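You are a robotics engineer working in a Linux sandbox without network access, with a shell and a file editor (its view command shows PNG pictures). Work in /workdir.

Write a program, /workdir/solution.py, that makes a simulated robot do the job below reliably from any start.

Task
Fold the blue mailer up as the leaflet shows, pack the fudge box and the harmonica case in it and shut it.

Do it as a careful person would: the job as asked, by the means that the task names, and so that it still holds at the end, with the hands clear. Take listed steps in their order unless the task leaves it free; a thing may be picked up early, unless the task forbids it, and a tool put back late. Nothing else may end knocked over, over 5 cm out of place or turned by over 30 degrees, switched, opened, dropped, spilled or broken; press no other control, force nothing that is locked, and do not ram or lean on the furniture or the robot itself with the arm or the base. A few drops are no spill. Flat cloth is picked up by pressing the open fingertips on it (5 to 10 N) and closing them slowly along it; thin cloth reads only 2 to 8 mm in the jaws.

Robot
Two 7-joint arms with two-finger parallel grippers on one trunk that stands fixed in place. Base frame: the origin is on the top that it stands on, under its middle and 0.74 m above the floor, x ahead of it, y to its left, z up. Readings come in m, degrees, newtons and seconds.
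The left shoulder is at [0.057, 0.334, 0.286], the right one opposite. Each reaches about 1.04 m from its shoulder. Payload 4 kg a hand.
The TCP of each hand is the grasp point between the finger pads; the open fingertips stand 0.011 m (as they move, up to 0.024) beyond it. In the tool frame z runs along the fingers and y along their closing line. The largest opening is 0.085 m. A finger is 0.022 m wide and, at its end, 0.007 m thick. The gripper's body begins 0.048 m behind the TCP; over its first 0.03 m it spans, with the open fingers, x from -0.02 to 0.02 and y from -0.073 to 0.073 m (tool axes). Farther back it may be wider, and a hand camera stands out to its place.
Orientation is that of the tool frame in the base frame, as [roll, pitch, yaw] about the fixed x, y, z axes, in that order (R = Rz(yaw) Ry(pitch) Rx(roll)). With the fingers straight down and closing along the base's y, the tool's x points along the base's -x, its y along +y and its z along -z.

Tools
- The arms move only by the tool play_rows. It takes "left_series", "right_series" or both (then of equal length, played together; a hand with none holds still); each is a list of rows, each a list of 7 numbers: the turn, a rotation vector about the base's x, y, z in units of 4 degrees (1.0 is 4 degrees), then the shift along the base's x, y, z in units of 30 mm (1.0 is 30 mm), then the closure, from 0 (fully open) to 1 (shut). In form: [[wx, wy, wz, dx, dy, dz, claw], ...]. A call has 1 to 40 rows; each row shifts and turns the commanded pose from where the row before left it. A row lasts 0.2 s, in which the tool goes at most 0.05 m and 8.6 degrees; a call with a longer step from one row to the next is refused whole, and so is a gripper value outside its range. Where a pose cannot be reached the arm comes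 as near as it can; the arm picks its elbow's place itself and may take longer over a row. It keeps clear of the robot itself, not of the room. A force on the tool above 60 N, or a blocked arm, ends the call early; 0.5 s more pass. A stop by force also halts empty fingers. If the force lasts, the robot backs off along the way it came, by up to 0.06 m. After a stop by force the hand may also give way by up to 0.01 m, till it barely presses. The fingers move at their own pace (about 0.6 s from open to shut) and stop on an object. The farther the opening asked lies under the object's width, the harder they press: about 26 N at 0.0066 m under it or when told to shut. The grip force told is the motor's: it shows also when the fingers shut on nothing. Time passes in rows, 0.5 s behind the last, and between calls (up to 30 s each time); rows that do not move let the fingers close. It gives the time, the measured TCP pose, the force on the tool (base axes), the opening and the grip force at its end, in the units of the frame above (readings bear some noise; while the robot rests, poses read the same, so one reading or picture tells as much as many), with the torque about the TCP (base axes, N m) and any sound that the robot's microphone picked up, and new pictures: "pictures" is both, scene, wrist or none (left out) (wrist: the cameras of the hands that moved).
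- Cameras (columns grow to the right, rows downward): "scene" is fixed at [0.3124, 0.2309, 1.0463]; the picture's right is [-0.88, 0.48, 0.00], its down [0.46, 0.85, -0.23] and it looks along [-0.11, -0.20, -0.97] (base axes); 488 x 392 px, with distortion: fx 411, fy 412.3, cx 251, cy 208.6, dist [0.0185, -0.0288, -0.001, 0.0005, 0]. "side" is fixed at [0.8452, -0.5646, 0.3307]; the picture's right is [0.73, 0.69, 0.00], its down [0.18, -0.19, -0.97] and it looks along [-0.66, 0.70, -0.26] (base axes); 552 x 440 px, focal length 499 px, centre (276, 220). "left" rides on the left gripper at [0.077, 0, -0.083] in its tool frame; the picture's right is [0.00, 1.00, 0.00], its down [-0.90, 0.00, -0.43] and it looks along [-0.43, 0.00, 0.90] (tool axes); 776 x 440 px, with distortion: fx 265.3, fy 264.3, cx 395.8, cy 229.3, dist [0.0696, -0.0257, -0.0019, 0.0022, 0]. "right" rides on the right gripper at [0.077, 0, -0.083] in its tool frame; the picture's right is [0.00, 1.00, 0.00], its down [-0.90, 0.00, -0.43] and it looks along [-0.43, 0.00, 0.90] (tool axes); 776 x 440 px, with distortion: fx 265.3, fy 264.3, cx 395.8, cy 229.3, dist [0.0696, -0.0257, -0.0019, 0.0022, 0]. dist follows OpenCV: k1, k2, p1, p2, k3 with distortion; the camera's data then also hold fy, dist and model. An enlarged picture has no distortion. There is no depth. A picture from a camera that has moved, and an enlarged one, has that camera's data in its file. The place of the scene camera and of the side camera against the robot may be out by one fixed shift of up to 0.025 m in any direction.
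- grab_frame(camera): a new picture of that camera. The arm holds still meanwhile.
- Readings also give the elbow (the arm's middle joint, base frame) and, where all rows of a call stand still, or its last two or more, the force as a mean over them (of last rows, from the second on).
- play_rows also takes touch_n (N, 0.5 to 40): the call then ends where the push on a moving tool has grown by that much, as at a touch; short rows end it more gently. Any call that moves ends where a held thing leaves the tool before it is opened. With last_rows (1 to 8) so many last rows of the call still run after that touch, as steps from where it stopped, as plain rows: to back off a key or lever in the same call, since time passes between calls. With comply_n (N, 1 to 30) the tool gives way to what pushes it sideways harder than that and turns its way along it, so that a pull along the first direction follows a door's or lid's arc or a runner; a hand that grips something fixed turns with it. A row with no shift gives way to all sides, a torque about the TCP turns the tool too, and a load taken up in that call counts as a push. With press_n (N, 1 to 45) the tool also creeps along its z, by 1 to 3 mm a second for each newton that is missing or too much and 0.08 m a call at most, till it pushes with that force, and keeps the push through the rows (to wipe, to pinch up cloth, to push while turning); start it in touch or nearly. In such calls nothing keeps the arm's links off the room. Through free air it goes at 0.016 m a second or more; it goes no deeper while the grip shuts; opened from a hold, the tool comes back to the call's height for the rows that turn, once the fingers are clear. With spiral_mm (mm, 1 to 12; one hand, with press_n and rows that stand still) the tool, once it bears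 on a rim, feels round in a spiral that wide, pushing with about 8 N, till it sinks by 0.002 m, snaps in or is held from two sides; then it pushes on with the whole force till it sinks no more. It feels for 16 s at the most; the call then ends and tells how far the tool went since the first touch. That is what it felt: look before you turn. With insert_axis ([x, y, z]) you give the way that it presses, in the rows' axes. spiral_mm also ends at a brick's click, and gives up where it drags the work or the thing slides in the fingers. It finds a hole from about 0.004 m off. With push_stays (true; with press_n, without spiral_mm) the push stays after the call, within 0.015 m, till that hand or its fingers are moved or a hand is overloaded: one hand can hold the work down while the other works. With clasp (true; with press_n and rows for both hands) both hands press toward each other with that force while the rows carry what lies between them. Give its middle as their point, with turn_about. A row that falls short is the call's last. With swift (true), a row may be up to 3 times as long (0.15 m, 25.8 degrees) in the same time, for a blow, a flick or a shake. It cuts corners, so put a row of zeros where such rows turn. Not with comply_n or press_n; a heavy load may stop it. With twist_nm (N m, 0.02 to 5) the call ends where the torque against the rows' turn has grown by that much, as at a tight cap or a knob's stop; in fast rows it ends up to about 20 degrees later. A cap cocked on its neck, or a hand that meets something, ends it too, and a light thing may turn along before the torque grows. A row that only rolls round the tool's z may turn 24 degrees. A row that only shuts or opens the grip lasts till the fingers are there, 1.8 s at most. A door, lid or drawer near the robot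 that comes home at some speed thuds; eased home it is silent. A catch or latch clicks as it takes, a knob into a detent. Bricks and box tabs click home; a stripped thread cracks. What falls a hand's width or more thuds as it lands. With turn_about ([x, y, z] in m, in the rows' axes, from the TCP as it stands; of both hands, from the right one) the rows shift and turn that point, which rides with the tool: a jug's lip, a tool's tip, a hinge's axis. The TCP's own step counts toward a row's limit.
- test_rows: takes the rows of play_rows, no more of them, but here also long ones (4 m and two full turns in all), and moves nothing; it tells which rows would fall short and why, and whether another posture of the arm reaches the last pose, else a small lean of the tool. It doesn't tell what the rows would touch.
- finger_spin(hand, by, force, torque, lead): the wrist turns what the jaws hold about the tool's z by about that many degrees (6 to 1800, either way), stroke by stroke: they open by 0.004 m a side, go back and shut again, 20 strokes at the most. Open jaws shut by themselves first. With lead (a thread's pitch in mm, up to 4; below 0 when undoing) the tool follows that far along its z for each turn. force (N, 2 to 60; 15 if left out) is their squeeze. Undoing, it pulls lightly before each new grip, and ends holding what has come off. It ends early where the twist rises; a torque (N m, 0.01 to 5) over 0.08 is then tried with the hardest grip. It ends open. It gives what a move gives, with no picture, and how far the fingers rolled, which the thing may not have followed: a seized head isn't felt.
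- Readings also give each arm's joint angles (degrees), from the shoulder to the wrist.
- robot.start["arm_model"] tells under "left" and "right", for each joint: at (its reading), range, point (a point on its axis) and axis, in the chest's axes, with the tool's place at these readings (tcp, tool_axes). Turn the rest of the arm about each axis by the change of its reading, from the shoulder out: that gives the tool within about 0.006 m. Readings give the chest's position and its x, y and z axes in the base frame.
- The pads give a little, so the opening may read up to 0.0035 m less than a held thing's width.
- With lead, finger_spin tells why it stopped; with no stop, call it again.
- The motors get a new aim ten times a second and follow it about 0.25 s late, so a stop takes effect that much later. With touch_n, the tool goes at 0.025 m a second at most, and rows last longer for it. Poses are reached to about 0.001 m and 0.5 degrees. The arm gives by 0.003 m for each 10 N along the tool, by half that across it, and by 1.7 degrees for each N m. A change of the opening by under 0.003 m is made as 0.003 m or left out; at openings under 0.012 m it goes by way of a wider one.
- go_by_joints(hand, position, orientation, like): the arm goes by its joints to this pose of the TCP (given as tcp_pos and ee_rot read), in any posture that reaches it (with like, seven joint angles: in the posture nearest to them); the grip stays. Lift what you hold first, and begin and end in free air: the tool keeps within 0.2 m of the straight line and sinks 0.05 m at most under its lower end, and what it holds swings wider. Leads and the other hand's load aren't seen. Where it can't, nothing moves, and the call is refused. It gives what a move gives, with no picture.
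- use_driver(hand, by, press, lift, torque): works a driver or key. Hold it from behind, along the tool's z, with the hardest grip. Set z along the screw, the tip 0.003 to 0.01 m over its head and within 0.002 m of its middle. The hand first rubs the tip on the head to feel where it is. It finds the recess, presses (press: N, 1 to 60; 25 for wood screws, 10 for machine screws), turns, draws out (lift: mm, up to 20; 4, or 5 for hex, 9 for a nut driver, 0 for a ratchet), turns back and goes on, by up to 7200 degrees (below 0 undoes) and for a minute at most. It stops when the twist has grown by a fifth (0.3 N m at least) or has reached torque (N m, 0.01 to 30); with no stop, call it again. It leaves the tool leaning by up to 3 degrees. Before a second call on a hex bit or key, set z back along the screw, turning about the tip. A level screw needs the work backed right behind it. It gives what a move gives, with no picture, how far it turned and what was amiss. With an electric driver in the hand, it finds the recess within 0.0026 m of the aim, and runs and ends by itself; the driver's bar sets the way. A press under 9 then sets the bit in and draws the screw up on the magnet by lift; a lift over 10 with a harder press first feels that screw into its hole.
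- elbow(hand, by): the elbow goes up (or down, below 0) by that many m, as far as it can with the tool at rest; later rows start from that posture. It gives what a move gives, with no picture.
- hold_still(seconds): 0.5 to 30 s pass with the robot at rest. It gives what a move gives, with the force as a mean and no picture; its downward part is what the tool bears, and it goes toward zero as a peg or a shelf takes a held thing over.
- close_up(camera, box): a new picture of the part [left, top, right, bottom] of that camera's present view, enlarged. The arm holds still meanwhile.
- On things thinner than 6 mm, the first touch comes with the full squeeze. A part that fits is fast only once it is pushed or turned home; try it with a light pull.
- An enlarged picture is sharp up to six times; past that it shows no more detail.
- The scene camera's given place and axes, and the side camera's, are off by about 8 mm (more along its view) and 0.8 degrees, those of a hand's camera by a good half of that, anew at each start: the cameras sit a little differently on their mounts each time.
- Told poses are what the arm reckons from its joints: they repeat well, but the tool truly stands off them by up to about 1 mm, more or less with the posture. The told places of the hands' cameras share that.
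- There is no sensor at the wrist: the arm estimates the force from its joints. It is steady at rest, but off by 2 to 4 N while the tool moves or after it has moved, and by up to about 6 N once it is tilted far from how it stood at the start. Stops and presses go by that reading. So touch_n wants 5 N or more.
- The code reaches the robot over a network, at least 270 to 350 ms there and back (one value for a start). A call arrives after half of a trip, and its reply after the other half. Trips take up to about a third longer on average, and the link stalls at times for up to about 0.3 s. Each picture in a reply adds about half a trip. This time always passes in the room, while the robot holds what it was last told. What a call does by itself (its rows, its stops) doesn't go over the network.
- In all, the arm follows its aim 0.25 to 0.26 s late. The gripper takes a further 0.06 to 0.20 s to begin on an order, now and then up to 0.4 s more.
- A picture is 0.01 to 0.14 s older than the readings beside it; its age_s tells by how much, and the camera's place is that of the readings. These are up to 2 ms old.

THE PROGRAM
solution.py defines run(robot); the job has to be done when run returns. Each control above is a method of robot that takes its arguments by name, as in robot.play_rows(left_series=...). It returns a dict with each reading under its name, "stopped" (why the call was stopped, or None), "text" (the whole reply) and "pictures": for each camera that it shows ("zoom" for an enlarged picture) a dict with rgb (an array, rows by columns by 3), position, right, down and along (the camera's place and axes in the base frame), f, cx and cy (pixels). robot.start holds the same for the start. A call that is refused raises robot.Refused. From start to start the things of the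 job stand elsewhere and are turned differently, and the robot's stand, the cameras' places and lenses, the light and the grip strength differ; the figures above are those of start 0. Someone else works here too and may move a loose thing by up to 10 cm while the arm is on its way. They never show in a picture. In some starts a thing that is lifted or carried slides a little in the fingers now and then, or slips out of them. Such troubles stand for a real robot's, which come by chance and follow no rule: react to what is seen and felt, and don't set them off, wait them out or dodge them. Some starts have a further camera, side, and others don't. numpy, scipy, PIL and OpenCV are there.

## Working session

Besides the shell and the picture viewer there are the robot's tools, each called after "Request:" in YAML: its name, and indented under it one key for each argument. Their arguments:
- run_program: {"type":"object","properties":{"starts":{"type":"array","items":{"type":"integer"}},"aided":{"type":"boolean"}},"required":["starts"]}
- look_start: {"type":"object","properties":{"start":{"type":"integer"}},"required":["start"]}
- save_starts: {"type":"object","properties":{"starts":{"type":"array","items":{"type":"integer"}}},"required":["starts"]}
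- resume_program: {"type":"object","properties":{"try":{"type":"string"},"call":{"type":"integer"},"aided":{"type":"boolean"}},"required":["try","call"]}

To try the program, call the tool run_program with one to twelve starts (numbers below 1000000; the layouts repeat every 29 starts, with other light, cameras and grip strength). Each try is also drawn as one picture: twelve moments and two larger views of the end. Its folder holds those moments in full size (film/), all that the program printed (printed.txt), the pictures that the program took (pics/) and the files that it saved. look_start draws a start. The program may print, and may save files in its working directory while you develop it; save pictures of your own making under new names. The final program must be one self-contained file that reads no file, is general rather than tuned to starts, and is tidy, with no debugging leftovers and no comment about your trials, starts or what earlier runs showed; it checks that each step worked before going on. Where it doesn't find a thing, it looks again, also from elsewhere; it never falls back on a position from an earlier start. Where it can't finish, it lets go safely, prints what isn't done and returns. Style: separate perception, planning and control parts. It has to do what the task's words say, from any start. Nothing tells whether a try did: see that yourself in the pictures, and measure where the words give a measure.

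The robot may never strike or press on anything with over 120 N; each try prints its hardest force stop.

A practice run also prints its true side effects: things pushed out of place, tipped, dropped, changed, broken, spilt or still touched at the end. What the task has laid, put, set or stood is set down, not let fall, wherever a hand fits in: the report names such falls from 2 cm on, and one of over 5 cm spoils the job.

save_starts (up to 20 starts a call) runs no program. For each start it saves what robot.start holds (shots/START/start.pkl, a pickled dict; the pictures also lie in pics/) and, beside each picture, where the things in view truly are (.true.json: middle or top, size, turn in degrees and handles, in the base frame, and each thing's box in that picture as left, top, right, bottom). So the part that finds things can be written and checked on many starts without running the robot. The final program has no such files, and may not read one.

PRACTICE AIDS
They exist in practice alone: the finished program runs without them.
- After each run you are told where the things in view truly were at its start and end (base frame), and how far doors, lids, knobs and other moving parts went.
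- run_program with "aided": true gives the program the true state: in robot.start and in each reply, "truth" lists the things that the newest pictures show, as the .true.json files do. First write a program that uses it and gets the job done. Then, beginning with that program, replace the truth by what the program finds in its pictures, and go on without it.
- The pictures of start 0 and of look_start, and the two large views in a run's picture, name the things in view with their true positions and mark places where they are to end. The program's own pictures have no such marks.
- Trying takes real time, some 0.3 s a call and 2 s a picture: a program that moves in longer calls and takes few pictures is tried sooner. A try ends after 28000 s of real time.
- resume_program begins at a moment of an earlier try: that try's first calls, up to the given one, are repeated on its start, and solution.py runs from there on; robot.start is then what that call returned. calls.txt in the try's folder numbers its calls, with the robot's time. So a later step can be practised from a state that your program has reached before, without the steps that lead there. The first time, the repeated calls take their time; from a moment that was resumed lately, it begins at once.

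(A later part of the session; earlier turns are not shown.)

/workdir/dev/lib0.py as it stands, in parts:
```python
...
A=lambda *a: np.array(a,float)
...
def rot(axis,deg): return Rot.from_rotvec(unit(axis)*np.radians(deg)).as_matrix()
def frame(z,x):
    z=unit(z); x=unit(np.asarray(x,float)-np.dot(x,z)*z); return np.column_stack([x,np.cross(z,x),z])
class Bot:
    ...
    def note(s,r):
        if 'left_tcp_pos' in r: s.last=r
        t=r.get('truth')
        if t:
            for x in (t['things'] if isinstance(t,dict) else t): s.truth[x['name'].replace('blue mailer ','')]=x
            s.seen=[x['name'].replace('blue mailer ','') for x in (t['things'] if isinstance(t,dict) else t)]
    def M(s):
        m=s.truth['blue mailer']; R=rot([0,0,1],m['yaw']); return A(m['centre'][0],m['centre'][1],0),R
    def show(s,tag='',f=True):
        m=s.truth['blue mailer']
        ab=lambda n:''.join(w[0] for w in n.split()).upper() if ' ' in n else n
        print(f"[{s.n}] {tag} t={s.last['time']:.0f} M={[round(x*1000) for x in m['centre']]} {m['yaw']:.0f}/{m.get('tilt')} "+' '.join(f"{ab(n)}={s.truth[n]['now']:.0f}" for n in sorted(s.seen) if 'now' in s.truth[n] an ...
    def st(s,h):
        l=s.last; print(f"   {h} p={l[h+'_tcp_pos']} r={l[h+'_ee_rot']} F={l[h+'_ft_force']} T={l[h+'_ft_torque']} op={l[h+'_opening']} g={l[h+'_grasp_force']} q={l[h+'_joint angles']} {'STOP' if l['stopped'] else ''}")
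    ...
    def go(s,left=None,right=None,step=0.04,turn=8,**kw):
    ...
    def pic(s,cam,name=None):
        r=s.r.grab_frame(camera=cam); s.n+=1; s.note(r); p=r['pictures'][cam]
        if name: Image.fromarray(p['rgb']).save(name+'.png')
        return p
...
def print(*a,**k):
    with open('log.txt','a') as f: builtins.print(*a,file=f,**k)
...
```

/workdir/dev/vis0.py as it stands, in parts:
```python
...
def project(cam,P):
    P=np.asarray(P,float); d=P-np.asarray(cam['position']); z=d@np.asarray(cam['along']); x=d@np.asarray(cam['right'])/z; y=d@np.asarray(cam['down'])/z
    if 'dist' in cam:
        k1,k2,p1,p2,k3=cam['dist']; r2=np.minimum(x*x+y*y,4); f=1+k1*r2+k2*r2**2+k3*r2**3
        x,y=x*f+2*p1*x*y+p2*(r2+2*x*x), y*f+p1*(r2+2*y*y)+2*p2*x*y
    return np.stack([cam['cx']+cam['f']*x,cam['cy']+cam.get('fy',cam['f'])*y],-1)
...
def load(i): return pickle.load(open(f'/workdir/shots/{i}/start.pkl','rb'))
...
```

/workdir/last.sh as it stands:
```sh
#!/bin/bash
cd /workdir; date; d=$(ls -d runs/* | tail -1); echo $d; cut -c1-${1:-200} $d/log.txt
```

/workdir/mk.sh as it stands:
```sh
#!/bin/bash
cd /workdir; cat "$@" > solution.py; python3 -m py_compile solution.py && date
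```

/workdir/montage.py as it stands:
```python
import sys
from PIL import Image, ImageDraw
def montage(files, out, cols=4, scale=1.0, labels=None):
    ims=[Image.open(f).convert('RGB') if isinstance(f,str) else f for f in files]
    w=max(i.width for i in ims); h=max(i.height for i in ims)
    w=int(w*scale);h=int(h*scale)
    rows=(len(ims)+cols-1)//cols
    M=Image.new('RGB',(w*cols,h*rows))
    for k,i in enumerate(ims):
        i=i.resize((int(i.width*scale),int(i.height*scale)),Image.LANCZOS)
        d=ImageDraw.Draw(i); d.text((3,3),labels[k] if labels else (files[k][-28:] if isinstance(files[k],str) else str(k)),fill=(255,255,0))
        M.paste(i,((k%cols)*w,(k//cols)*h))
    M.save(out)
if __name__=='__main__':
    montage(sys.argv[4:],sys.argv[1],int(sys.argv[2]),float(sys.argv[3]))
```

View /workdir/v/a.png

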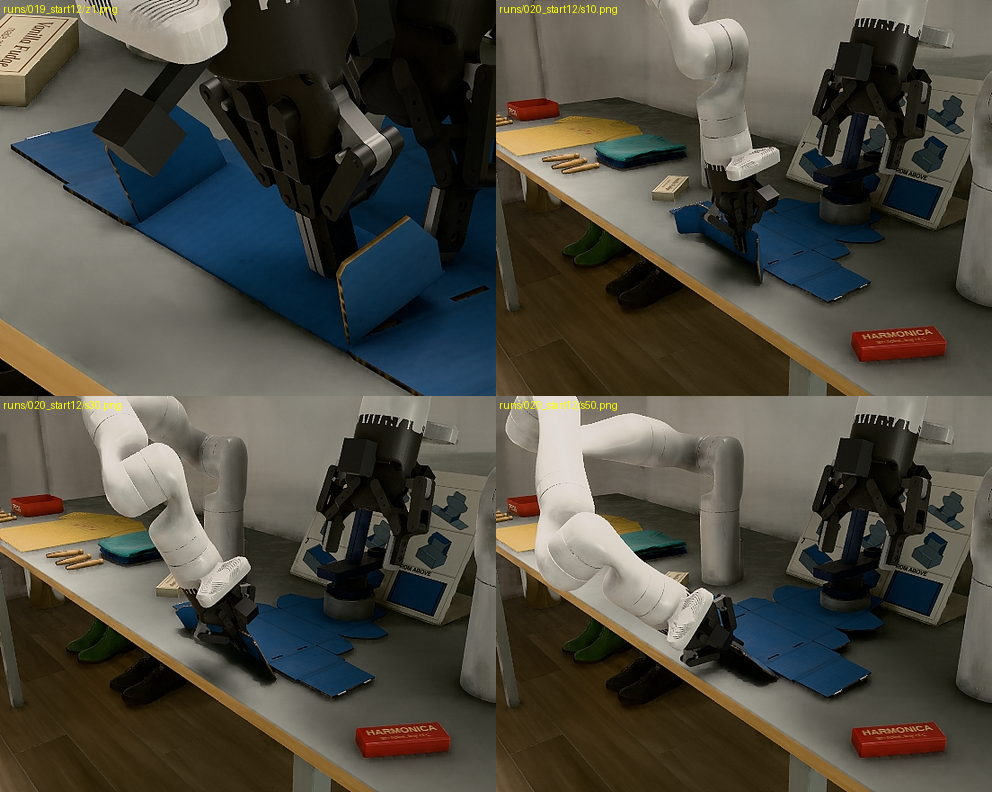

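```bash
cd /workdir; cat > dev/e9.py <<'E'
def run(robot):
    b=Bot(robot); b.pic('scene'); b.show('start'); b.auto=True
    o,R=A(0.217,-0.023,0),rot([0,0,1],88); W=lambda x,y,z:o+R@A(x,y,z)
    s,c=sd,cd; b.claw['right']=1
    def pose(t,cl,up=0,r=0.04):
        T=frame(R@A(0,s(t),-c(t)),R@A(1,0,0))
        return (W(0.04,-0.054-r*s(t),0.0015+r*c(t)+up),T,cl)
    for t in (60,70,80):
        b.go(right=[pose(t,1,0.003+(t-50)*0.002)]+[(None,)]*2,turn=4); b.pic('side',f's{t}'); b.show(f'tilt{t}')
    for u in (0.1,0.15,0.2,0.25):
        b.go(right=[pose(80,1,u)]+[(None,)]*2,turn=4); b.pic('side',f'u{u}'); b.show(f'up{u}')
    for t in (60,40,20,0):
        b.go(right=[pose(t,1,0.25)]+[(None,)]*2,turn=4); b.pic('side'); b.show(f'tilt{t}')
    b.go(right=[pose(30,1,0.1),pose(30,1,0.003)]+[(None,)]*2,turn=4); b.pic('side'); b.show(f'down')
    b.go(right=[pose(30,0,0.003)]*4+[pose(30,0,0.003,0.12)],turn=4); b.pic('side'); b.show(f'free')
E
./mk.sh dev/lib0.py dev/e9.py; tail -1 runs/020_start12/calls.txt
```

```text
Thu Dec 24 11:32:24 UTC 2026
51 106.0 s grab_frame
```

Request:
resume_program:
  try: "020_start12"
  call: 51
  aided: true

```text
start 12: the program ran to its end; ended at 139 s after 27 calls; force stops 0; side effects: none; picture: runs/021_start12/film.png
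truly, at the start (base frame, m): blue mailer middle [0.217, -0.021, 0.002], turned 88.0 degrees; fudge box middle [0.185, -0.355, 0.011], turned 39.0 degrees; blue mailer inside top [0.213, -0.021, 0.003], turned 88.0 degrees; harmonica case middle [0.286, 0.326, 0.011], turned 147.0 degrees; blue mailer left front ear middle [0.299, -0.132, 0.002], turned to -0.0 degrees (shut 90.0, open 0.0); blue mailer right front ear middle [0.305, 0.085, 0.002], turned to -0.0 degrees (shut 90.0, open 0.0); blue mailer left inner wall middle [0.212, -0.213, 0.002], turned to 0.0 degrees (shut 90.0, open 0.0); blue mailer left wall top middle [0.213, -0.178, 0.002], turned to 0.0 degrees (shut 90.0, open 0.0); blue mailer right inner wall middle [0.223, 0.171, 0.002], turned to 0.0 degrees (shut 90.0, open 0.0); blue mailer right wall top middle [0.222, 0.136, 0.002], turned to 0.0 degrees (shut 90.0, open 0.0); blue mailer right outer wall middle [0.221, 0.1, 0.002], turned to -0.0 degrees (shut 90.0, open 0.0); blue mailer front wall middle [0.303, -0.024, 0.002], turned to 0.0 degrees (shut 90.0, open 0.0); blue mailer left outer wall middle [0.214, -0.142, 0.002], turned to -0.0 degrees (shut 90.0, open 0.0); blue mailer right back ear middle [0.135, 0.09, 0.002], turned to 0.0 degrees (shut 90.0, open 0.0); blue mailer left back ear middle [0.129, -0.127, 0.002], turned to 0.0 degrees (shut 90.0, open 0.0)
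truly, at the end (base frame, m): blue mailer middle [0.214, -0.023, 0.013], turned 89.0 degrees; fudge box middle [0.185, -0.355, 0.011], turned 39.0 degrees; blue mailer inside top [0.21, -0.023, 0.014], turned 89.0 degrees; harmonica case middle [0.286, 0.326, 0.011], turned 147.0 degrees; blue mailer front wall middle [0.298, -0.026, 0.028], turned to 15.9 degrees (shut 90.0, open 0.0); blue mailer right front ear middle [0.303, 0.081, 0.019], turned to -22.5 degrees (shut 90.0, open 0.0); blue mailer right outer wall middle [0.217, 0.098, 0.013], turned to 0.2 degrees (shut 90.0, open 0.0); blue mailer left front ear middle [0.297, -0.133, 0.019], turned to -22.5 degrees (shut 90.0, open 0.0); blue mailer right wall top middle [0.218, 0.133, 0.013], turned to -0.0 degrees (shut 90.0, open 0.0); blue mailer right inner wall middle [0.219, 0.169, 0.013], turned to -0.0 degrees (shut 90.0, open 0.0); blue mailer left outer wall middle [0.211, -0.144, 0.013], turned to -0.0 degrees (shut 90.0, open 0.0); blue mailer back wall middle [0.127, -0.021, 0.008], turned to 1.4 degrees (shut 90.0, open 0.0); blue mailer right back ear middle [0.132, 0.088, 0.008], turned to 0.3 degrees (shut 90.0, open 0.0); blue mailer left wall top middle [0.21, -0.18, 0.013], turned to -0.0 degrees (shut 90.0, open 0.0); blue mailer left back ear middle [0.126, -0.13, 0.008], turned to 0.0 degrees (shut 90.0, open 0.0); blue mailer left inner wall middle [0.209, -0.215, 0.013], turned to -0.0 degrees (shut 90.0, open 0.0)
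truly, parts that move: blue mailer left front ear turns from 90 (shut) to 0 (open) degrees: -0 at the start, -42.7 to -0 on the way, -22.5 at the end; blue mailer right front ear turns from 90 (shut) to 0 (open) degrees: -0 at the start, -42.7 to -0 on the way, -22.5 at the end; blue mailer left inner wall turns from 90 (shut) to 0 (open) degrees: 0 at the start, 0 to 0 on the way, -0 at the end; blue mailer left wall top turns from 90 (shut) to 0 (open) degrees: 0 at the start, 0 to 0 on the way, -0 at the end; blue mailer right inner wall turns from 90 (shut) to 0 (open) degrees: 0 at the start, 0 to 0 on the way, -0 at the end; blue mailer right wall top turns from 90 (shut) to 0 (open) degrees: 0 at the start, 0 to 0 on the way, -0 at the end; blue mailer right outer wall turns from 90 (shut) to 0 (open) degrees: -0 at the start, -0 to 0.3 on the way, 0.2 at the end; blue mailer front wall turns from 90 (shut) to 0 (open) degrees: 0 at the start, -34.1 to 94.6 on the way, 15.9 at the end
```

```bash
cd /workdir; ./last.sh 250; d=$(ls -d runs/* | tail -1); python3 montage.py v/a.png 2 0.9 $d/s70.png $d/u0.1.png $d/u0.2.png $d/u0.25.png
```

```text
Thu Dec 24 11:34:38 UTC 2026
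runs/021_start12
[1] start t=106 M=[217, -24, 9] 88/5 FW=45 LFE=-10 RFE=-9   l p=[301.0, 252.1, 240.9] F=[-0.9, -2.0, -1.3] | r p=[302.6, 14.0, 30.6] F=[1.1, 3.5, -0.3]
[3] tilt60 t=108 M=[218, -23, 25] 88/1 BW=-1 FW=32 LFE=-25 RFE=-24   l p=[301.0, 252.1, 241.0] F=[-0.8, -2.0, -1.3] | r p=[307.2, 14.0, 44.1] F=[0.5, 4.3, -1.9]
[5] tilt70 t=111 M=[218, -23, 40] 88/4 BW=-1 FW=17 LFE=-25 RFE=-24   l p=[301.0, 252.1, 241.0] F=[-0.9, -2.0, -1.3] | r p=[310.5, 13.5, 58.0] F=[1.9, 4.3, -2.6]
[7] tilt80 t=113 M=[218, -24, 56] 88/9 BW=-1 FW=2 LFE=-25 RFE=-24   l p=[301.0, 252.0, 241.0] F=[-0.8, -1.9, -1.1] | r p=[312.1, 13.5, 71.5] F=[3.2, 1.9, -2.7]
[9] up0.1 t=115 M=[220, -23, 84] 88/18 BW=-1 FW=-8 LFE=-25 RFE=-24   l p=[301.0, 252.0, 241.0] F=[-0.8, -2.0, -1.4] | r p=[311.9, 13.8, 108.4] F=[2.4, 3.9, -1.1]
[11] up0.15 t=117 M=[225, -23, 123] 88/31 BW=1 FW=-21 LFE=-25 RFE=-24   l p=[301.0, 252.0, 241.0] F=[-0.9, -2.0, -1.4] | r p=[312.1, 13.9, 158.7] F=[0.7, 3.9, -2.8]
[13] up0.2 t=119 M=[230, -24, 167] 88/39 BW=1 FW=-29 LFE=-25 RFE=-24   l p=[301.0, 252.0, 240.9] F=[-0.8, -1.9, -1.3] | r p=[311.9, 13.5, 208.4] F=[1.3, 2.5, -2.9]
[15] up0.25 t=121 M=[233, -24, 213] 88/44 BW=-1 FW=-34 LFE=-25 RFE=-24   l p=[301.0, 252.0, 241.0] F=[-0.8, -2.0, -1.3] | r p=[311.7, 13.5, 258.0] F=[2.1, 3.2, -0.8]
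[17] tilt60 t=124 M=[235, -24, 212] 88/47 BW=-1 FW=-17 LFE=-25 RFE=-24   l p=[301.0, 252.1, 241.0] F=[-0.7, -1.9, -1.3] | r p=[307.5, 13.7, 271.6] F=[2.4, 2.2, -2.4]
[19] tilt40 t=126 M=[235, -24, 211] 88/48 FW=2 LFE=-25 RFE=-24   l p=[301.0, 252.0, 241.0] F=[-0.7, -2.0, -1.2] | r p=[298.4, 14.3, 281.6] F=[1.7, 3.1, -1.4]
[21] tilt20 t=129 M=[237, -24, 210] 88/49 BW=1 FW=20 LFE=-25 RFE=-24   l p=[301.0, 252.1, 241.0] F=[-0.8, -1.9, -1.3] | r p=[286.6, 14.8, 289.0] F=[0.5, 3.0, -0.8]
[23] tilt0 t=132 M=[238, -24, 209] 88/51 BW=2 FW=39 LFE=-25 RFE=-24   l p=[301.0, 252.1, 241.0] F=[-0.9, -1.8, -1.2] | r p=[273.1, 15.3, 291.0] F=[0.0, 1.2, -0.2]
[25] down t=136 M=[218, -23, 3] 88/2 BW=1 FW=58 LFE=-18 RFE=-17   l p=[301.0, 252.1, 240.9] F=[-0.7, -2.0, -1.2] | r p=[292.7, 14.5, 39.4] F=[0.4, 1.0, -0.1]
[27] free t=139 M=[214, -23, 13] 89/4 BW=1 FW=16 LFE=-22 RFE=-22   l p=[301.0, 252.0, 241.0] F=[-0.8, -2.0, -1.2] | r p=[333.1, 13.0, 108.4] F=[0.0, 1.9, -0.1]
```

View /workdir/v/a.png

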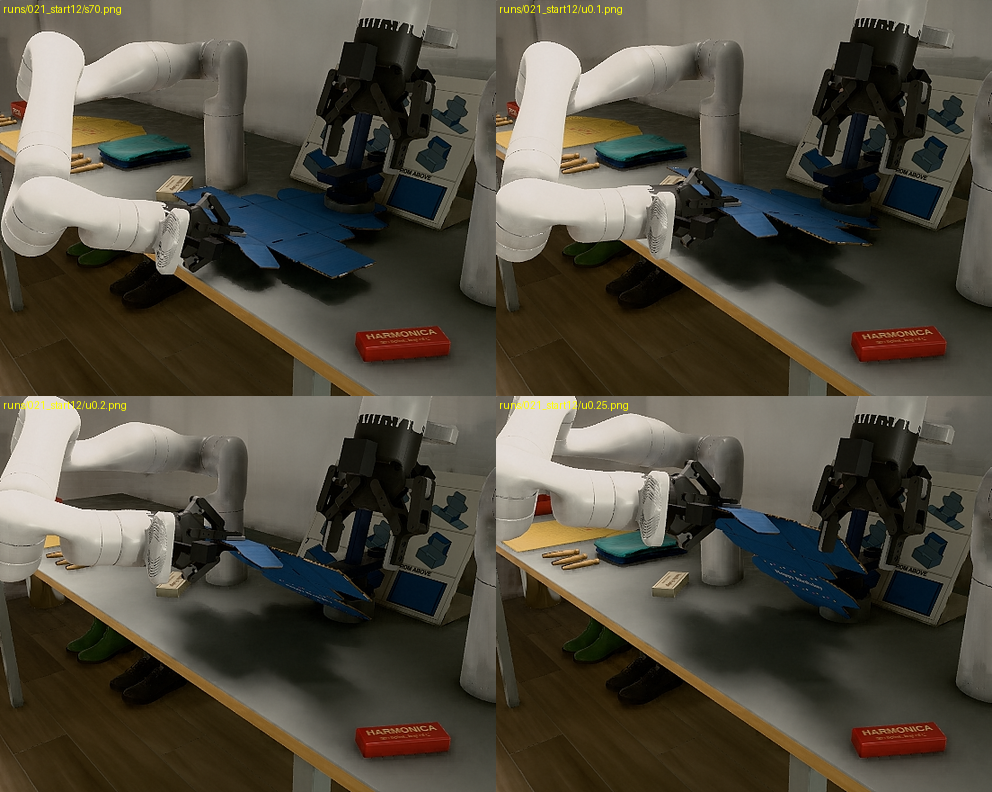

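```bash
cd /workdir; d=runs/021_start12; python3 -c "
from PIL import Image
import sys
sys.path.insert(0,'.')
from montage import montage
ims=[Image.open('$d/'+n+'.png').crop((230,130,470,300)).resize((480,340),Image.LANCZOS).point(lambda v:min(255,int(255*(v/255)**0.6))) for n in ('s60','u0.1','u0.15','u0.25')]
montage(ims,'v/a.png',2,1.0,['s60','u0.1','u0.15','u0.25'])"; grep -h -o '"name": "[^"]*"' shots/*/pics/*.true.json | sort | uniq -c
```

```text
     96 "name": "blue mailer back wall"
    128 "name": "blue mailer front wall"
    128 "name": "blue mailer inside"
     96 "name": "blue mailer left back ear"
    128 "name": "blue mailer left front ear"
    120 "name": "blue mailer left inner wall"
     28 "name": "blue mailer left lid wing"
    128 "name": "blue mailer left outer wall"
    128 "name": "blue mailer left wall top"
      8 "name": "blue mailer lid"
     72 "name": "blue mailer right back ear"
    128 "name": "blue mailer right front ear"
     96 "name": "blue mailer right inner wall"
      8 "name": "blue mailer right lid wing"
    120 "name": "blue mailer right outer wall"
    100 "name": "blue mailer right wall top"
    128 "name": "blue mailer"
    128 "name": "fudge box"
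    128 "name": "harmonica case"
     16 "name": "peg"
```

View /workdir/v/a.png

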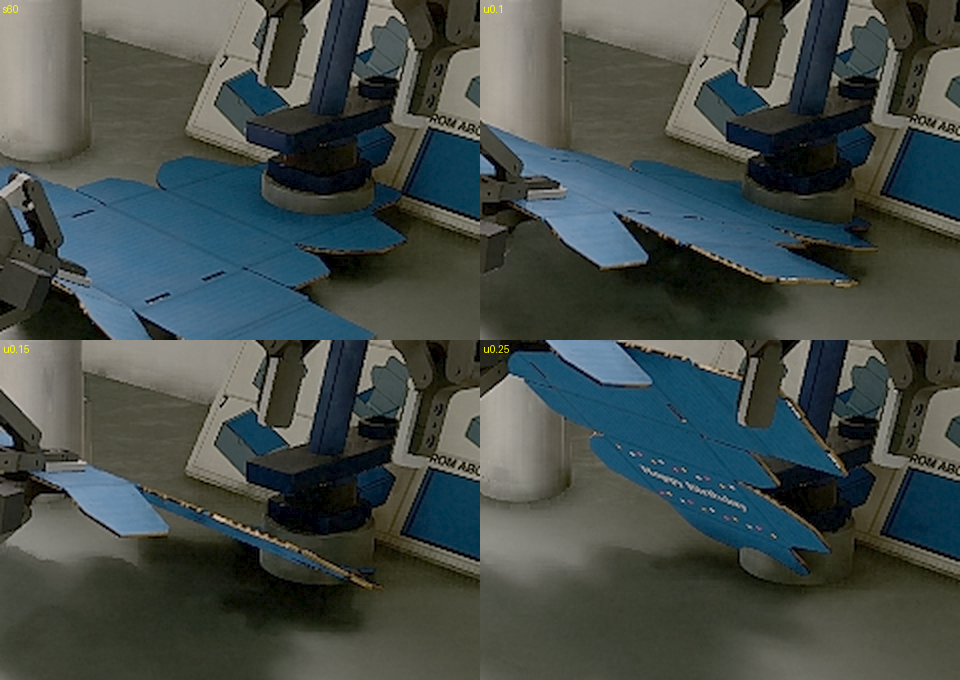

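```bash
cd /workdir; cat dev/vis0.py; python3 - <<'E'
import json
for i in range(29):
    t={x['name']:x for x in json.load(open(f'shots/{i}/pics/000_scene.true.json'))['things']}
    f=lambda n:'(%4d,%4d,%4d)'%(t[n]['centre'][0]*1000,t[n]['centre'][1]*1000,t[n]['yaw'])
    print(i,f('blue mailer'),f('fudge box'),f('harmonica case'))
E
```

```text
import numpy as np, cv2, pickle, json
from PIL import Image
def project(cam,P):
    P=np.asarray(P,float); d=P-np.asarray(cam['position']); z=d@np.asarray(cam['along']); x=d@np.asarray(cam['right'])/z; y=d@np.asarray(cam['down'])/z
    if 'dist' in cam:
        k1,k2,p1,p2,k3=cam['dist']; r2=np.minimum(x*x+y*y,4); f=1+k1*r2+k2*r2**2+k3*r2**3
        x,y=x*f+2*p1*x*y+p2*(r2+2*x*x), y*f+p1*(r2+2*y*y)+2*p2*x*y
    return np.stack([cam['cx']+cam['f']*x,cam['cy']+cam.get('fy',cam['f'])*y],-1)
def ortho(cam,x0,x1,y0,y1,res,z=0):
    X,Y=np.meshgrid(np.arange(x0,x1,res),np.arange(y0,y1,res),indexing='ij')
    uv=project(cam,np.stack([X,Y,np.full_like(X,z)],-1)).astype(np.float32)
    return cv2.remap(cam['rgb'],uv[...,0],uv[...,1],cv2.INTER_LINEAR)
def load(i): return pickle.load(open(f'/workdir/shots/{i}/start.pkl','rb'))
def truth(i): return {x['name']:x for x in json.load(open(f'/workdir/shots/{i}/pics/000_scene.true.json'))['things']}
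0 ( 236,  10,  57) ( 219,-310, -24) ( 257, 391, -53)
1 ( 200, 124,  95) ( 138,-212, -21) ( 255, 435,  45)
2 ( 226,  34, 107) ( 174,-298, -90) ( 246, 406, -93)
3 ( 205, -25, 116) ( 170,-403,-115) ( 196, 250, -13)
4 ( 162, 117, 116) ( 123,-216,-155) ( 204, 455,-137)
5 ( 211, -19, 114) ( 257,-307,  29) ( 288, 268,   4)
6 ( 166, 154,  88) (  69,-172, -34) ( 257, 479, 123)
7 ( 237,  97, 119) ( 227,-320, 112) ( 208, 441, -16)
8 ( 260,  55, 119) ( 211,-350, -89) ( 283, 412,  75)
9 ( 223,  97,  97) (  72,-207, -32) ( 255, 404,  96)
10 ( 257, 104,  83) (  96,-209,  55) ( 180, 355, 180)
11 ( 164, 186,  82) (  12,-136, 157) ( 202, 479, -42)
12 ( 217, -21,  88) ( 185,-355,  39) ( 286, 326, 147)
13 ( 177, 138,  81) (  66,-151, -65) ( 210, 475, 119)
14 ( 260, -41,  75) ( 268,-342, -63) ( 229, 325, 113)
15 ( 167,-111,  81) ( 181,-385, -15) (   8, 172,  94)
16 ( 155,  77, 102) ( 198,-301, -93) ( 219, 339,-155)
17 ( 214, -32, 101) ( 225,-379,-129) ( 254, 284,-138)
18 ( 207, 123,  93) (  40,-151,  -2) ( 220, 429, 171)
19 ( 242,  64,  95) (   4,-212,  74) ( 236, 364,   4)
20 ( 240, -23, 116) ( 219,-389,  14) ( 191, 364, 167)
21 ( 109, 151,  88) ( 102,-195, 158) (   4, 445,-157)
22 ( 262, -90, 105) ( 247,-449, 115) ( 114, 152, -84)
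23 ( 239,  71,  63) ( 180,-206, 165) ( 285, 414,  97)
24 ( 218, -27, 125) ( 258,-375,  -7) ( 317, 238, -92)
25 ( 210, -49,  82) ( 206,-410,-134) (  80, 219,  40)
26 ( 213, -65,  96) ( 195,-400,  70) ( 257, 363,-174)
27 ( 239,  13, 128) ( 271,-320,  84) ( 277, 397,  91)
28 ( 238,  68,  70) ( 256,-297, 102) ( 165, 432, 134)
```

```bash
cd /workdir; cat > dev/e10.py <<'E'
import pickle,time
def run(robot):
    b=Bot(robot); b.show('start'); t0=time.time()
    o,R=b.M(); W=lambda x,y,z:o+R@A(x,y,z)
    out=[]
    def snap(h):
        r=robot.grab_frame(camera=h); b.note(r); out.append((h,r['pictures'][h],b.pose(h),r.get('truth')))
    L=frame(A(-0.15,0,-1),A(-1,0,0))
    b.go(left=[(A(0.40,0.25,0.30),)],right=[(A(0.40,-0.25,0.30),)])
    for h,sg in (('left',1),('right',-1)):
        b.go(**{h:[(A(0.25,sg*0.1,0.25),frame(A(0.1,0,-1),A(-1,0,0)))]}); snap(h); b.st(h)
        b.go(**{h:[(A(0.25,sg*0.1,0.2),frame(A(0,0,-1),A(0,-sg,0)))]}); snap(h); b.st(h)
        b.go(**{h:[(A(0.28,sg*0.06,0.15),frame(A(0,0,-1),A(1,0,0)))]}); snap(h); b.st(h)
        b.go(**{h:[(A(0.40,sg*0.25,0.30),)]})
    pickle.dump((out,robot.start['arm_model']),open('views.pkl','wb')); print('real',time.time()-t0, time.strftime('%H:%M:%S'))
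E
./mk.sh dev/lib0.py dev/e10.py
```

```text
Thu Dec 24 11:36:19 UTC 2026
```

Request:
run_program:
  starts: [10,21,27,15]
  aided: true

```text
start 10: the program ran to its end; ended at 29 s after 15 calls; force stops 0; side effects: none; picture: runs/022_start10/film.png
truly, at the start (base frame, m): blue mailer middle [0.257, 0.104, 0.002], turned 83.0 degrees; fudge box middle [0.096, -0.209, 0.011], turned 55.0 degrees; blue mailer inside top [0.253, 0.104, 0.003], turned 83.0 degrees; harmonica case middle [0.18, 0.355, 0.011], turned 180.0 degrees; blue mailer left front ear middle [0.328, -0.015, 0.002], turned to -0.0 degrees (shut 90.0, open 0.0); blue mailer front wall middle [0.342, 0.093, 0.002], turned to 0.0 degrees (shut 90.0, open 0.0); blue mailer left outer wall middle [0.242, -0.017, 0.002], turned to -0.0 degrees (shut 90.0, open 0.0); blue mailer left wall top middle [0.237, -0.052, 0.002], turned to 0.0 degrees (shut 90.0, open 0.0); blue mailer left inner wall middle [0.233, -0.087, 0.002], turned to 0.0 degrees (shut 90.0, open 0.0); blue mailer left back ear middle [0.159, 0.006, 0.002], turned to 0.0 degrees (shut 90.0, open 0.0); blue mailer right front ear middle [0.355, 0.201, 0.002], turned to -0.0 degrees (shut 90.0, open 0.0); blue mailer back wall middle [0.171, 0.114, 0.002], turned to -0.0 degrees (shut 90.0, open 0.0); blue mailer right inner wall middle [0.281, 0.294, 0.002], turned to 0.0 degrees (shut 90.0, open 0.0); blue mailer right outer wall middle [0.272, 0.224, 0.002], turned to -0.0 degrees (shut 90.0, open 0.0); blue mailer right wall top middle [0.276, 0.259, 0.002], turned to 0.0 degrees (shut 90.0, open 0.0); blue mailer left lid wing middle [0.074, 0.025, 0.002], turned to 0.0 degrees (shut 90.0, open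 0.0)
truly, at the end (base frame, m): blue mailer middle [0.257, 0.104, 0.002], turned 83.0 degrees; fudge box middle [0.096, -0.209, 0.011], turned 55.0 degrees; blue mailer inside top [0.253, 0.104, 0.003], turned 83.0 degrees; harmonica case middle [0.18, 0.355, 0.011], turned 180.0 degrees; blue mailer left inner wall middle [0.233, -0.087, 0.002], turned to 0.0 degrees (shut 90.0, open 0.0); blue mailer left front ear middle [0.328, -0.015, 0.002], turned to -0.0 degrees (shut 90.0, open 0.0); blue mailer right inner wall middle [0.281, 0.294, 0.002], turned to 0.0 degrees (shut 90.0, open 0.0); blue mailer right front ear middle [0.355, 0.201, 0.002], turned to -0.0 degrees (shut 90.0, open 0.0); blue mailer right wall top middle [0.276, 0.259, 0.002], turned to 0.0 degrees (shut 90.0, open 0.0); blue mailer left wall top middle [0.237, -0.052, 0.002], turned to 0.0 degrees (shut 90.0, open 0.0); blue mailer right outer wall middle [0.272, 0.224, 0.002], turned to -0.0 degrees (shut 90.0, open 0.0); blue mailer left outer wall middle [0.242, -0.017, 0.002], turned to -0.0 degrees (shut 90.0, open 0.0); blue mailer right back ear middle [0.186, 0.222, 0.002], turned to 0.0 degrees (shut 90.0, open 0.0); blue mailer front wall middle [0.342, 0.093, 0.002], turned to 0.0 degrees (shut 90.0, open 0.0); peg middle [0.276, -0.54, 0.008], turned 178.0 degrees
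truly, parts that move: blue mailer left front ear turns from 90 (shut) to 0 (open) degrees: -0 at the start, -0 to -0 on the way, -0 at the end; blue mailer front wall turns from 90 (shut) to 0 (open) degrees: 0 at the start, 0 to 0 on the way, 0 at the end; blue mailer left outer wall turns from 90 (shut) to 0 (open) degrees: -0 at the start, -0 to -0 on the way, -0 at the end; blue mailer left wall top turns from 90 (shut) to 0 (open) degrees: 0 at the start, 0 to 0 on the way, 0 at the end; blue mailer left inner wall turns from 90 (shut) to 0 (open) degrees: 0 at the start, 0 to 0 on the way, 0 at the end; blue mailer left back ear turns from 90 (shut) to 0 (open) degrees: 0 at the start, 0 to 0 on the way, 0 at the end; blue mailer right front ear turns from 90 (shut) to 0 (open) degrees: -0 at the start, -0 to -0 on the way, -0 at the end; blue mailer back wall turns from 90 (shut) to 0 (open) degrees: -0 at the start, -0 to -0 on the way, -0 at the end

start 21: the program ran to its end; ended at 27 s after 15 calls; force stops 0; side effects: none; picture: runs/022_start21/film.png
truly, at the start (base frame, m): blue mailer middle [0.109, 0.151, 0.002], turned 88.0 degrees; fudge box middle [0.102, -0.195, 0.011], turned 158.0 degrees; blue mailer inside top [0.105, 0.151, 0.003], turned 88.0 degrees; harmonica case middle [0.004, 0.445, 0.011], turned -157.0 degrees; blue mailer left front ear middle [0.191, 0.039, 0.002], turned to -0.0 degrees (shut 90.0, open 0.0); blue mailer front wall middle [0.195, 0.148, 0.002], turned to 0.0 degrees (shut 90.0, open 0.0); blue mailer left outer wall middle [0.105, 0.03, 0.002], turned to -0.0 degrees (shut 90.0, open 0.0); blue mailer right front ear middle [0.197, 0.257, 0.002], turned to -0.0 degrees (shut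 90.0, open 0.0); blue mailer left wall top middle [0.104, -0.006, 0.002], turned to 0.0 degrees (shut 90.0, open 0.0); blue mailer left inner wall middle [0.103, -0.041, 0.002], turned to 0.0 degrees (shut 90.0, open 0.0); blue mailer right inner wall middle [0.114, 0.343, 0.002], turned to 0.0 degrees (shut 90.0, open 0.0); blue mailer right wall top middle [0.113, 0.307, 0.002], turned to 0.0 degrees (shut 90.0, open 0.0); blue mailer right outer wall middle [0.112, 0.272, 0.002], turned to -0.0 degrees (shut 90.0, open 0.0)
truly, at the end (base frame, m): blue mailer middle [0.109, 0.151, 0.002], turned 88.0 degrees; fudge box middle [0.102, -0.195, 0.011], turned 158.0 degrees; blue mailer inside top [0.105, 0.151, 0.003], turned 88.0 degrees; harmonica case middle [0.004, 0.445, 0.011], turned -157.0 degrees; blue mailer right front ear middle [0.197, 0.257, 0.002], turned to -0.0 degrees (shut 90.0, open 0.0); blue mailer front wall middle [0.195, 0.148, 0.002], turned to 0.0 degrees (shut 90.0, open 0.0)
truly, parts that move: blue mailer left front ear turns from 90 (shut) to 0 (open) degrees: -0 at the start, -0 to -0 on the way, -0 at the end; blue mailer front wall turns from 90 (shut) to 0 (open) degrees: 0 at the start, 0 to 0 on the way, 0 at the end; blue mailer left outer wall turns from 90 (shut) to 0 (open) degrees: -0 at the start, -0 to -0 on the way, -0 at the end; blue mailer right front ear turns from 90 (shut) to 0 (open) degrees: -0 at the start, -0 to -0 on the way, -0 at the end; blue mailer left wall top turns from 90 (shut) to 0 (open) degrees: 0 at the start, 0 to 0 on the way, 0 at the end; blue mailer left inner wall turns from 90 (shut) to 0 (open) degrees: 0 at the start, 0 to 0 on the way, 0 at the end; blue mailer right inner wall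 turns from 90 (shut) to 0 (open) degrees: 0 at the start, 0 to 0 on the way, 0 at the end; blue mailer right wall top turns from 90 (shut) to 0 (open) degrees: 0 at the start, 0 to 0 on the way, 0 at the end

start 27: the program ran to its end; ended at 28 s after 15 calls; force stops 0; side effects: none; picture: runs/022_start27/film.png
truly, at the start (base frame, m): blue mailer middle [0.239, 0.013, 0.002], turned 128.0 degrees; fudge box middle [0.271, -0.32, 0.011], turned 84.0 degrees; blue mailer inside top [0.235, 0.01, 0.003], turned 128.0 degrees; harmonica case middle [0.277, 0.397, 0.011], turned 91.0 degrees; blue mailer left inner wall middle [0.356, -0.14, 0.002], turned to 0.0 degrees (shut 90.0, open 0.0); blue mailer left wall top middle [0.334, -0.112, 0.002], turned to 0.0 degrees (shut 90.0, open 0.0); blue mailer left outer wall middle [0.312, -0.083, 0.002], turned to -0.0 degrees (shut 90.0, open 0.0); blue mailer left front ear middle [0.372, -0.022, 0.002], turned to -0.0 degrees (shut 90.0, open 0.0); blue mailer left back ear middle [0.237, -0.125, 0.002], turned to 0.0 degrees (shut 90.0, open 0.0); blue mailer front wall middle [0.307, 0.065, 0.002], turned to 0.0 degrees (shut 90.0, open 0.0); blue mailer left lid wing middle [0.164, -0.172, 0.002], turned to 0.0 degrees (shut 90.0, open 0.0); blue mailer back wall middle [0.17, -0.04, 0.002], turned to -0.0 degrees (shut 90.0, open 0.0); blue mailer right front ear middle [0.24, 0.151, 0.002], turned to -0.0 degrees (shut 90.0, open 0.0); blue mailer lid middle [0.103, -0.092, 0.002], turned to -0.0 degrees (shut 90.0, open 0.0); blue mailer right outer wall middle [0.165, 0.109, 0.002], turned to -0.0 degrees (shut 90.0, open 0.0)
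truly, at the end (base frame, m): blue mailer middle [0.239, 0.013, 0.002], turned 128.0 degrees; fudge box middle [0.271, -0.32, 0.011], turned 84.0 degrees; blue mailer inside top [0.235, 0.01, 0.003], turned 128.0 degrees; harmonica case middle [0.277, 0.397, 0.011], turned 91.0 degrees; blue mailer left inner wall middle [0.356, -0.14, 0.002], turned to 0.0 degrees (shut 90.0, open 0.0); blue mailer left wall top middle [0.334, -0.112, 0.002], turned to 0.0 degrees (shut 90.0, open 0.0); blue mailer left outer wall middle [0.312, -0.083, 0.002], turned to -0.0 degrees (shut 90.0, open 0.0); blue mailer right front ear middle [0.24, 0.151, 0.002], turned to -0.0 degrees (shut 90.0, open 0.0); blue mailer left back ear middle [0.237, -0.125, 0.002], turned to 0.0 degrees (shut 90.0, open 0.0); blue mailer front wall middle [0.307, 0.065, 0.002], turned to 0.0 degrees (shut 90.0, open 0.0); blue mailer left front ear middle [0.372, -0.022, 0.002], turned to -0.0 degrees (shut 90.0, open 0.0); blue mailer left lid wing middle [0.164, -0.172, 0.002], turned to 0.0 degrees (shut 90.0, open 0.0); blue mailer right outer wall middle [0.165, 0.109, 0.002], turned to -0.0 degrees (shut 90.0, open 0.0); blue mailer right wall top middle [0.143, 0.137, 0.002], turned to 0.0 degrees (shut 90.0, open 0.0); blue mailer right inner wall middle [0.122, 0.165, 0.002], turned to 0.0 degrees (shut 90.0, open 0.0); blue mailer back wall middle [0.17, -0.04, 0.002], turned to -0.0 degrees (shut 90.0, open 0.0)
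truly, parts that move: blue mailer left inner wall turns from 90 (shut) to 0 (open) degrees: 0 at the start, 0 to 0 on the way, 0 at the end; blue mailer left wall top turns from 90 (shut) to 0 (open) degrees: 0 at the start, 0 to 0 on the way, 0 at the end; blue mailer left outer wall turns from 90 (shut) to 0 (open) degrees: -0 at the start, -0 to -0 on the way, -0 at the end; blue mailer left front ear turns from 90 (shut) to 0 (open) degrees: -0 at the start, -0 to -0 on the way, -0 at the end; blue mailer left back ear turns from 90 (shut) to 0 (open) degrees: 0 at the start, 0 to 0 on the way, 0 at the end; blue mailer front wall turns from 90 (shut) to 0 (open) degrees: 0 at the start, 0 to 0 on the way, 0 at the end; blue mailer left lid wing turns from 90 (shut) to 0 (open) degrees: 0 at the start, 0 to 0 on the way, 0 at the end; blue mailer back wall turns from 90 (shut) to 0 (open) degrees: -0 at the start, -0 to -0 on the way, -0 at the end

start 15: the program ran to its end; ended at 27 s after 15 calls; force stops 0; side effects: none; picture: runs/022_start15/film.png
truly, at the start (base frame, m): blue mailer middle [0.167, -0.111, 0.002], turned 81.0 degrees; fudge box middle [0.181, -0.385, 0.011], turned -15.0 degrees; blue mailer inside top [0.163, -0.111, 0.003], turned 81.0 degrees; harmonica case middle [0.008, 0.172, 0.011], turned 94.0 degrees; blue mailer right front ear middle [0.268, -0.017, 0.002], turned to -0.0 degrees (shut 90.0, open 0.0); blue mailer front wall middle [0.252, -0.125, 0.002], turned to 0.0 degrees (shut 90.0, open 0.0); blue mailer right outer wall middle [0.186, 0.008, 0.002], turned to -0.0 degrees (shut 90.0, open 0.0); blue mailer right wall top middle [0.192, 0.043, 0.002], turned to 0.0 degrees (shut 90.0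, open 0.0); blue mailer right inner wall middle [0.197, 0.078, 0.002], turned to 0.0 degrees (shut 90.0, open 0.0); blue mailer left front ear middle [0.234, -0.232, 0.002], turned to -0.0 degrees (shut 90.0, open 0.0); blue mailer right back ear middle [0.1, 0.009, 0.002], turned to 0.0 degrees (shut 90.0, open 0.0); blue mailer left outer wall middle [0.148, -0.231, 0.002], turned to -0.0 degrees (shut 90.0, open 0.0); blue mailer back wall middle [0.082, -0.098, 0.002], turned to -0.0 degrees (shut 90.0, open 0.0); blue mailer left wall top middle [0.143, -0.266, 0.002], turned to 0.0 degrees (shut 90.0, open 0.0); peg middle [0.226, -0.69, 0.008], turned 178.0 degrees; blue mailer left inner wall middle [0.137, -0.301, 0.002], turned to 0.0 degrees (shut 90.0, open 0.0)
truly, at the end (base frame, m): blue mailer middle [0.167, -0.111, 0.002], turned 81.0 degrees; fudge box middle [0.181, -0.385, 0.011], turned -15.0 degrees; blue mailer inside top [0.163, -0.111, 0.003], turned 81.0 degrees; harmonica case middle [0.008, 0.172, 0.011], turned 94.0 degrees; blue mailer right inner wall middle [0.197, 0.078, 0.002], turned to 0.0 degrees (shut 90.0, open 0.0); blue mailer left front ear middle [0.234, -0.232, 0.002], turned to -0.0 degrees (shut 90.0, open 0.0); blue mailer right wall top middle [0.192, 0.043, 0.002], turned to 0.0 degrees (shut 90.0, open 0.0); blue mailer right front ear middle [0.268, -0.017, 0.002], turned to -0.0 degrees (shut 90.0, open 0.0); blue mailer front wall middle [0.252, -0.125, 0.002], turned to 0.0 degrees (shut 90.0, open 0.0); blue mailer right outer wall middle [0.186, 0.008, 0.002], turned to -0.0 degrees (shut 90.0, open 0.0); blue mailer left wall top middle [0.143, -0.266, 0.002], turned to 0.0 degrees (shut 90.0, open 0.0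); blue mailer left outer wall middle [0.148, -0.231, 0.002], turned to -0.0 degrees (shut 90.0, open 0.0); blue mailer left inner wall middle [0.137, -0.301, 0.002], turned to 0.0 degrees (shut 90.0, open 0.0)
truly, parts that move: blue mailer right front ear turns from 90 (shut) to 0 (open) degrees: -0 at the start, -0 to -0 on the way, -0 at the end; blue mailer front wall turns from 90 (shut) to 0 (open) degrees: 0 at the start, 0 to 0 on the way, 0 at the end; blue mailer right outer wall turns from 90 (shut) to 0 (open) degrees: -0 at the start, -0 to -0 on the way, -0 at the end; blue mailer right wall top turns from 90 (shut) to 0 (open) degrees: 0 at the start, 0 to 0 on the way, 0 at the end; blue mailer right inner wall turns from 90 (shut) to 0 (open) degrees: 0 at the start, 0 to 0 on the way, 0 at the end; blue mailer left front ear turns from 90 (shut) to 0 (open) degrees: -0 at the start, -0 to -0 on the way, -0 at the end; blue mailer right back ear turns from 90 (shut) to 0 (open) degrees: 0 at the start, 0 to 0 on the way, 0 at the end; blue mailer left outer wall turns from 90 (shut) to 0 (open) degrees: -0 at the start, -0 to -0 on the way, -0 at the end
```

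```bash
cd /workdir; for d in $(ls -d runs/* | tail -4); do echo $d; cut -c1-230 $d/log.txt | grep -v '^\[0'; done
```

```text
runs/022_start10
   left p=[0.2489, 0.0997, 0.2497] r=[179.8, 5.9, -179.9] F=[0.7, 2.1, -0.6] T=[-0.18, 0.13, 0.03] op=0.0851 g=0.0 q=[101.1, 73.0, 140.0, 119.1, -49.0, 115.0, -143.3] 
   TXT left hand out of reach, approached as far as the arm can: row 6 (row 6: joint 6, 7 at its end (1 is at the shoulder); short by 0.004 m and 7.0 degrees)
   left p=[0.2504, 0.1018, 0.2296] r=[-179.0, 3.5, -144.6] F=[-0.5, 0.3, -0.1] T=[-0.05, -0.06, 0.02] op=0.0851 g=0.1 q=[97.6, 76.3, 138.7, 120.1, -49.9, 117.5, -175.4] 
   TXT left hand out of reach, approached as far as the arm can: row 1 (row 1: joint 6, 7 at its end (1 is at the shoulder); short by 0.006 m and 7.0 degrees)
   left p=[0.2501, 0.1032, 0.2297] r=[-178.6, 3.6, -144.3] F=[-0.3, 0.8, -0.5] T=[-0.05, -0.05, -0.02] op=0.0851 g=0.1 q=[97.7, 76.3, 139.0, 120.4, -49.8, 117.3, -175.4] 
   right p=[0.2505, -0.1, 0.2498] r=[-180.0, 5.8, 179.8] F=[2.4, 0.3, 0.1] T=[-0.17, 0.51, -0.25] op=0.0851 g=0.2 q=[37.4, 0.9, -17.8, 117.4, 5.9, 58.6, 121.7] 
   right p=[0.2511, -0.0997, 0.1995] r=[180.0, -0.2, 89.8] F=[0.6, 0.9, 0.2] T=[-0.37, 0.02, -0.1] op=0.0851 g=0.0 q=[39.3, 7.5, -11.9, 120.9, 1.8, 51.7, 37.6] 
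   right p=[0.2804, -0.0605, 0.1487] r=[180.0, 0.3, 0.2] F=[0.6, -1.1, 1.3] T=[-0.02, 0.1, -0.13] op=0.0851 g=0.1 q=[54.5, 18.2, 5.3, 118.2, -2.7, 44.0, -47.3] 
real 33.76620554924011 11:37:24
runs/022_start15
   left p=[0.2484, 0.0993, 0.2503] r=[179.7, 5.9, -179.8] F=[-2.4, 0.3, -0.1] T=[0.05, -0.13, -0.03] op=0.0853 g=0.0 q=[46.3, 0.7, -9.5, 117.4, 6.0, 58.9, 121.0] 
   left p=[0.25, 0.1, 0.199] r=[-180.0, 0.0, -89.9] F=[-1.2, 0.9, -0.9] T=[-0.14, -0.19, 0.16] op=0.0853 g=0.0 q=[51.4, 7.0, 1.4, 121.3, -0.2, 51.6, 39.9] 
   left p=[0.2794, 0.0599, 0.1492] r=[-179.9, 0.2, -0.2] F=[-1.4, 1.3, -0.7] T=[-0.27, -0.14, 0.3] op=0.0853 g=0.1 q=[61.7, 18.2, 14.0, 118.4, -6.3, 44.3, -43.7] 
   right p=[0.2491, -0.1, 0.2499] r=[-179.8, 5.7, 179.8] F=[0.1, -0.8, -0.8] T=[0.09, -0.1, 0.02] op=0.0853 g=0.1 q=[100.9, 72.8, 139.8, 119.0, -49.0, 115.1, -143.3] 
   TXT right hand out of reach, approached as far as the arm can: row 6 (row 6: joint 6, 7 at its end (1 is at the shoulder); short by 0.004 m and 7.0 degrees)
   right p=[0.2502, -0.1017, 0.2296] r=[178.6, 3.5, 144.4] F=[-0.6, 2.7, -0.4] T=[-0.47, 0.03, -0.13] op=0.0853 g=0.1 q=[97.6, 76.4, 139.0, 120.3, -50.0, 117.5, -175.4] 
   TXT right hand out of reach, approached as far as the arm can: row 1 (row 1: joint 6, 7 at its end (1 is at the shoulder); short by 0.006 m and 7.0 degrees)
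   right p=[0.2503, -0.103, 0.2294] r=[178.7, 3.5, 144.5] F=[-0.5, 3.9, -0.4] T=[-0.63, 0.06, -0.17] op=0.0853 g=0.0 q=[97.5, 76.3, 138.9, 120.5, -49.8, 117.3, -175.1] 
real 38.73016929626465 11:37:29
runs/022_start21
   left p=[0.2492, 0.1003, 0.2497] r=[179.8, 5.9, -179.9] F=[-1.4, 0.8, -0.5] T=[-0.03, 0.03, 0.05] op=0.0852 g=0.0 q=[100.6, 73.3, 140.4, 119.2, -49.0, 115.5, -142.7] 
   TXT left hand out of reach, approached as far as the arm can: row 6 (row 6: joint 6, 7 at its end (1 is at the shoulder); short by 0.004 m and 7.0 degrees)
   left p=[0.2496, 0.1021, 0.2294] r=[-178.8, 3.6, -144.6] F=[-2.0, 0.1, 0.4] T=[0.09, -0.3, -0.01] op=0.0852 g=0.1 q=[97.8, 76.4, 138.9, 120.3, -49.8, 117.4, -175.3] 
   TXT left hand out of reach, approached as far as the arm can: row 1 (row 1: joint 6, 7 at its end (1 is at the shoulder); short by 0.006 m and 7.0 degrees)
   left p=[0.2506, 0.1033, 0.2285] r=[-178.8, 3.6, -144.2] F=[-1.1, 1.4, -0.6] T=[-0.12, -0.12, -0.08] op=0.0852 g=0.1 q=[97.5, 76.4, 138.9, 120.4, -49.8, 117.4, -175.5] 
   right p=[0.2502, -0.0992, 0.2504] r=[-179.8, 5.9, 180.0] F=[1.9, 1.9, -0.7] T=[-0.2, 0.13, -0.02] op=0.0852 g=0.1 q=[43.4, 0.9, -12.1, 117.3, 6.0, 58.8, 121.4] 
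   right p=[0.2511, -0.0999, 0.2002] r=[-180.0, 0.0, 90.1] F=[0.5, 1.8, 0.3] T=[-0.29, 0.02, -0.06] op=0.0852 g=0.0 q=[44.1, 7.3, -6.6, 120.9, 1.1, 51.9, 38.8] 
   right p=[0.2801, -0.0604, 0.1495] r=[-179.9, 0.4, 0.2] F=[-1.8, 2.2, 0.4] T=[-0.28, -0.48, -0.03] op=0.0852 g=0.0 q=[59.1, 18.1, 11.2, 118.4, -5.5, 44.2, -44.3] 
real 32.84219002723694 11:37:22
runs/022_start27
   left p=[0.2499, 0.1004, 0.2502] r=[179.8, 5.9, -179.7] F=[-0.5, -1.3, 0.1] T=[0.19, 0.09, -0.04] op=0.0853 g=0.1 q=[-14.1, 6.4, -73.7, 116.3, 13.2, 59.8, 113.9] 
   left p=[0.2499, 0.1002, 0.1995] r=[179.9, -0.1, -90.0] F=[-1.2, -0.6, -0.5] T=[0.04, -0.18, 0.09] op=0.0853 g=0.0 q=[7.7, 11.7, -48.8, 120.1, 10.9, 52.6, 27.5] 
   left p=[0.2798, 0.0606, 0.1492] r=[180.0, 0.0, 0.0] F=[-1.8, -0.8, -0.4] T=[0.02, -0.18, 0.07] op=0.0853 g=0.2 q=[32.7, 19.9, -22.8, 117.5, 10.9, 44.5, -62.0] 
   right p=[0.2494, -0.0995, 0.2503] r=[-179.9, 5.6, 180.0] F=[-1.6, -2.3, 0.1] T=[0.39, -0.07, 0.08] op=0.0853 g=0.2 q=[2.6, 2.9, -53.9, 116.5, 8.3, 59.0, 119.4] 
   right p=[0.2503, -0.0998, 0.1997] r=[179.8, 0.0, 89.8] F=[-2.8, -1.5, 2.1] T=[0.14, -0.14, -0.07] op=0.0853 g=0.0 q=[15.3, 10.2, -39.8, 120.2, 8.4, 52.2, 29.9] 
   right p=[0.2807, -0.0601, 0.1486] r=[179.8, 0.2, 0.1] F=[-1.2, 0.9, 1.1] T=[-0.23, -0.02, -0.11] op=0.0853 g=0.0 q=[36.7, 19.6, -17.5, 117.3, 8.2, 44.5, -59.1] 
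real 33.070316791534424 11:37:24
```

```bash
cd /workdir; cat > dev/t2.py <<'E'
import sys; sys.path[:0]=['dev','.']
from vis0 import *
out,_=pickle.load(open('runs/022_start27/views.pkl','rb'))
c,s=np.cos(np.radians(128)),np.sin(np.radians(128))
def view(cam,X0,X1,Y0,Y1,res,z=0.003):
    Y,X=np.meshgrid(np.arange(Y1,Y0,-res),np.arange(X0,X1,res),indexing='ij')
    P=np.stack([0.239+c*X-s*Y,0.013+s*X+c*Y,np.full_like(X,z)],-1)
    uv=project(cam,P).astype(np.float32); im=cv2.remap(cam['rgb'],uv[...,0],uv[...,1],cv2.INTER_CUBIC)
    im=(255*(im/255)**0.7).astype(np.uint8)
    for x in np.arange(-0.3,0.31,0.05): cv2.line(im,(int((x-X0)/res),0),(int((x-X0)/res),8),(255,255,0))
    for y in np.arange(-0.3,0.31,0.05): cv2.line(im,(0,int((Y1-y)/res)),(8,int((Y1-y)/res)),(255,255,0))
    return im
from montage import montage
montage([Image.fromarray(view(o[1],-0.25,0.25,-0.15,0.3,0.001)) for o in (out[0],out[1],out[3],out[4])],'v/a.png',2,1.0,list('0134'))
E
python3 dev/t2.py
```

```text
(no output)
```

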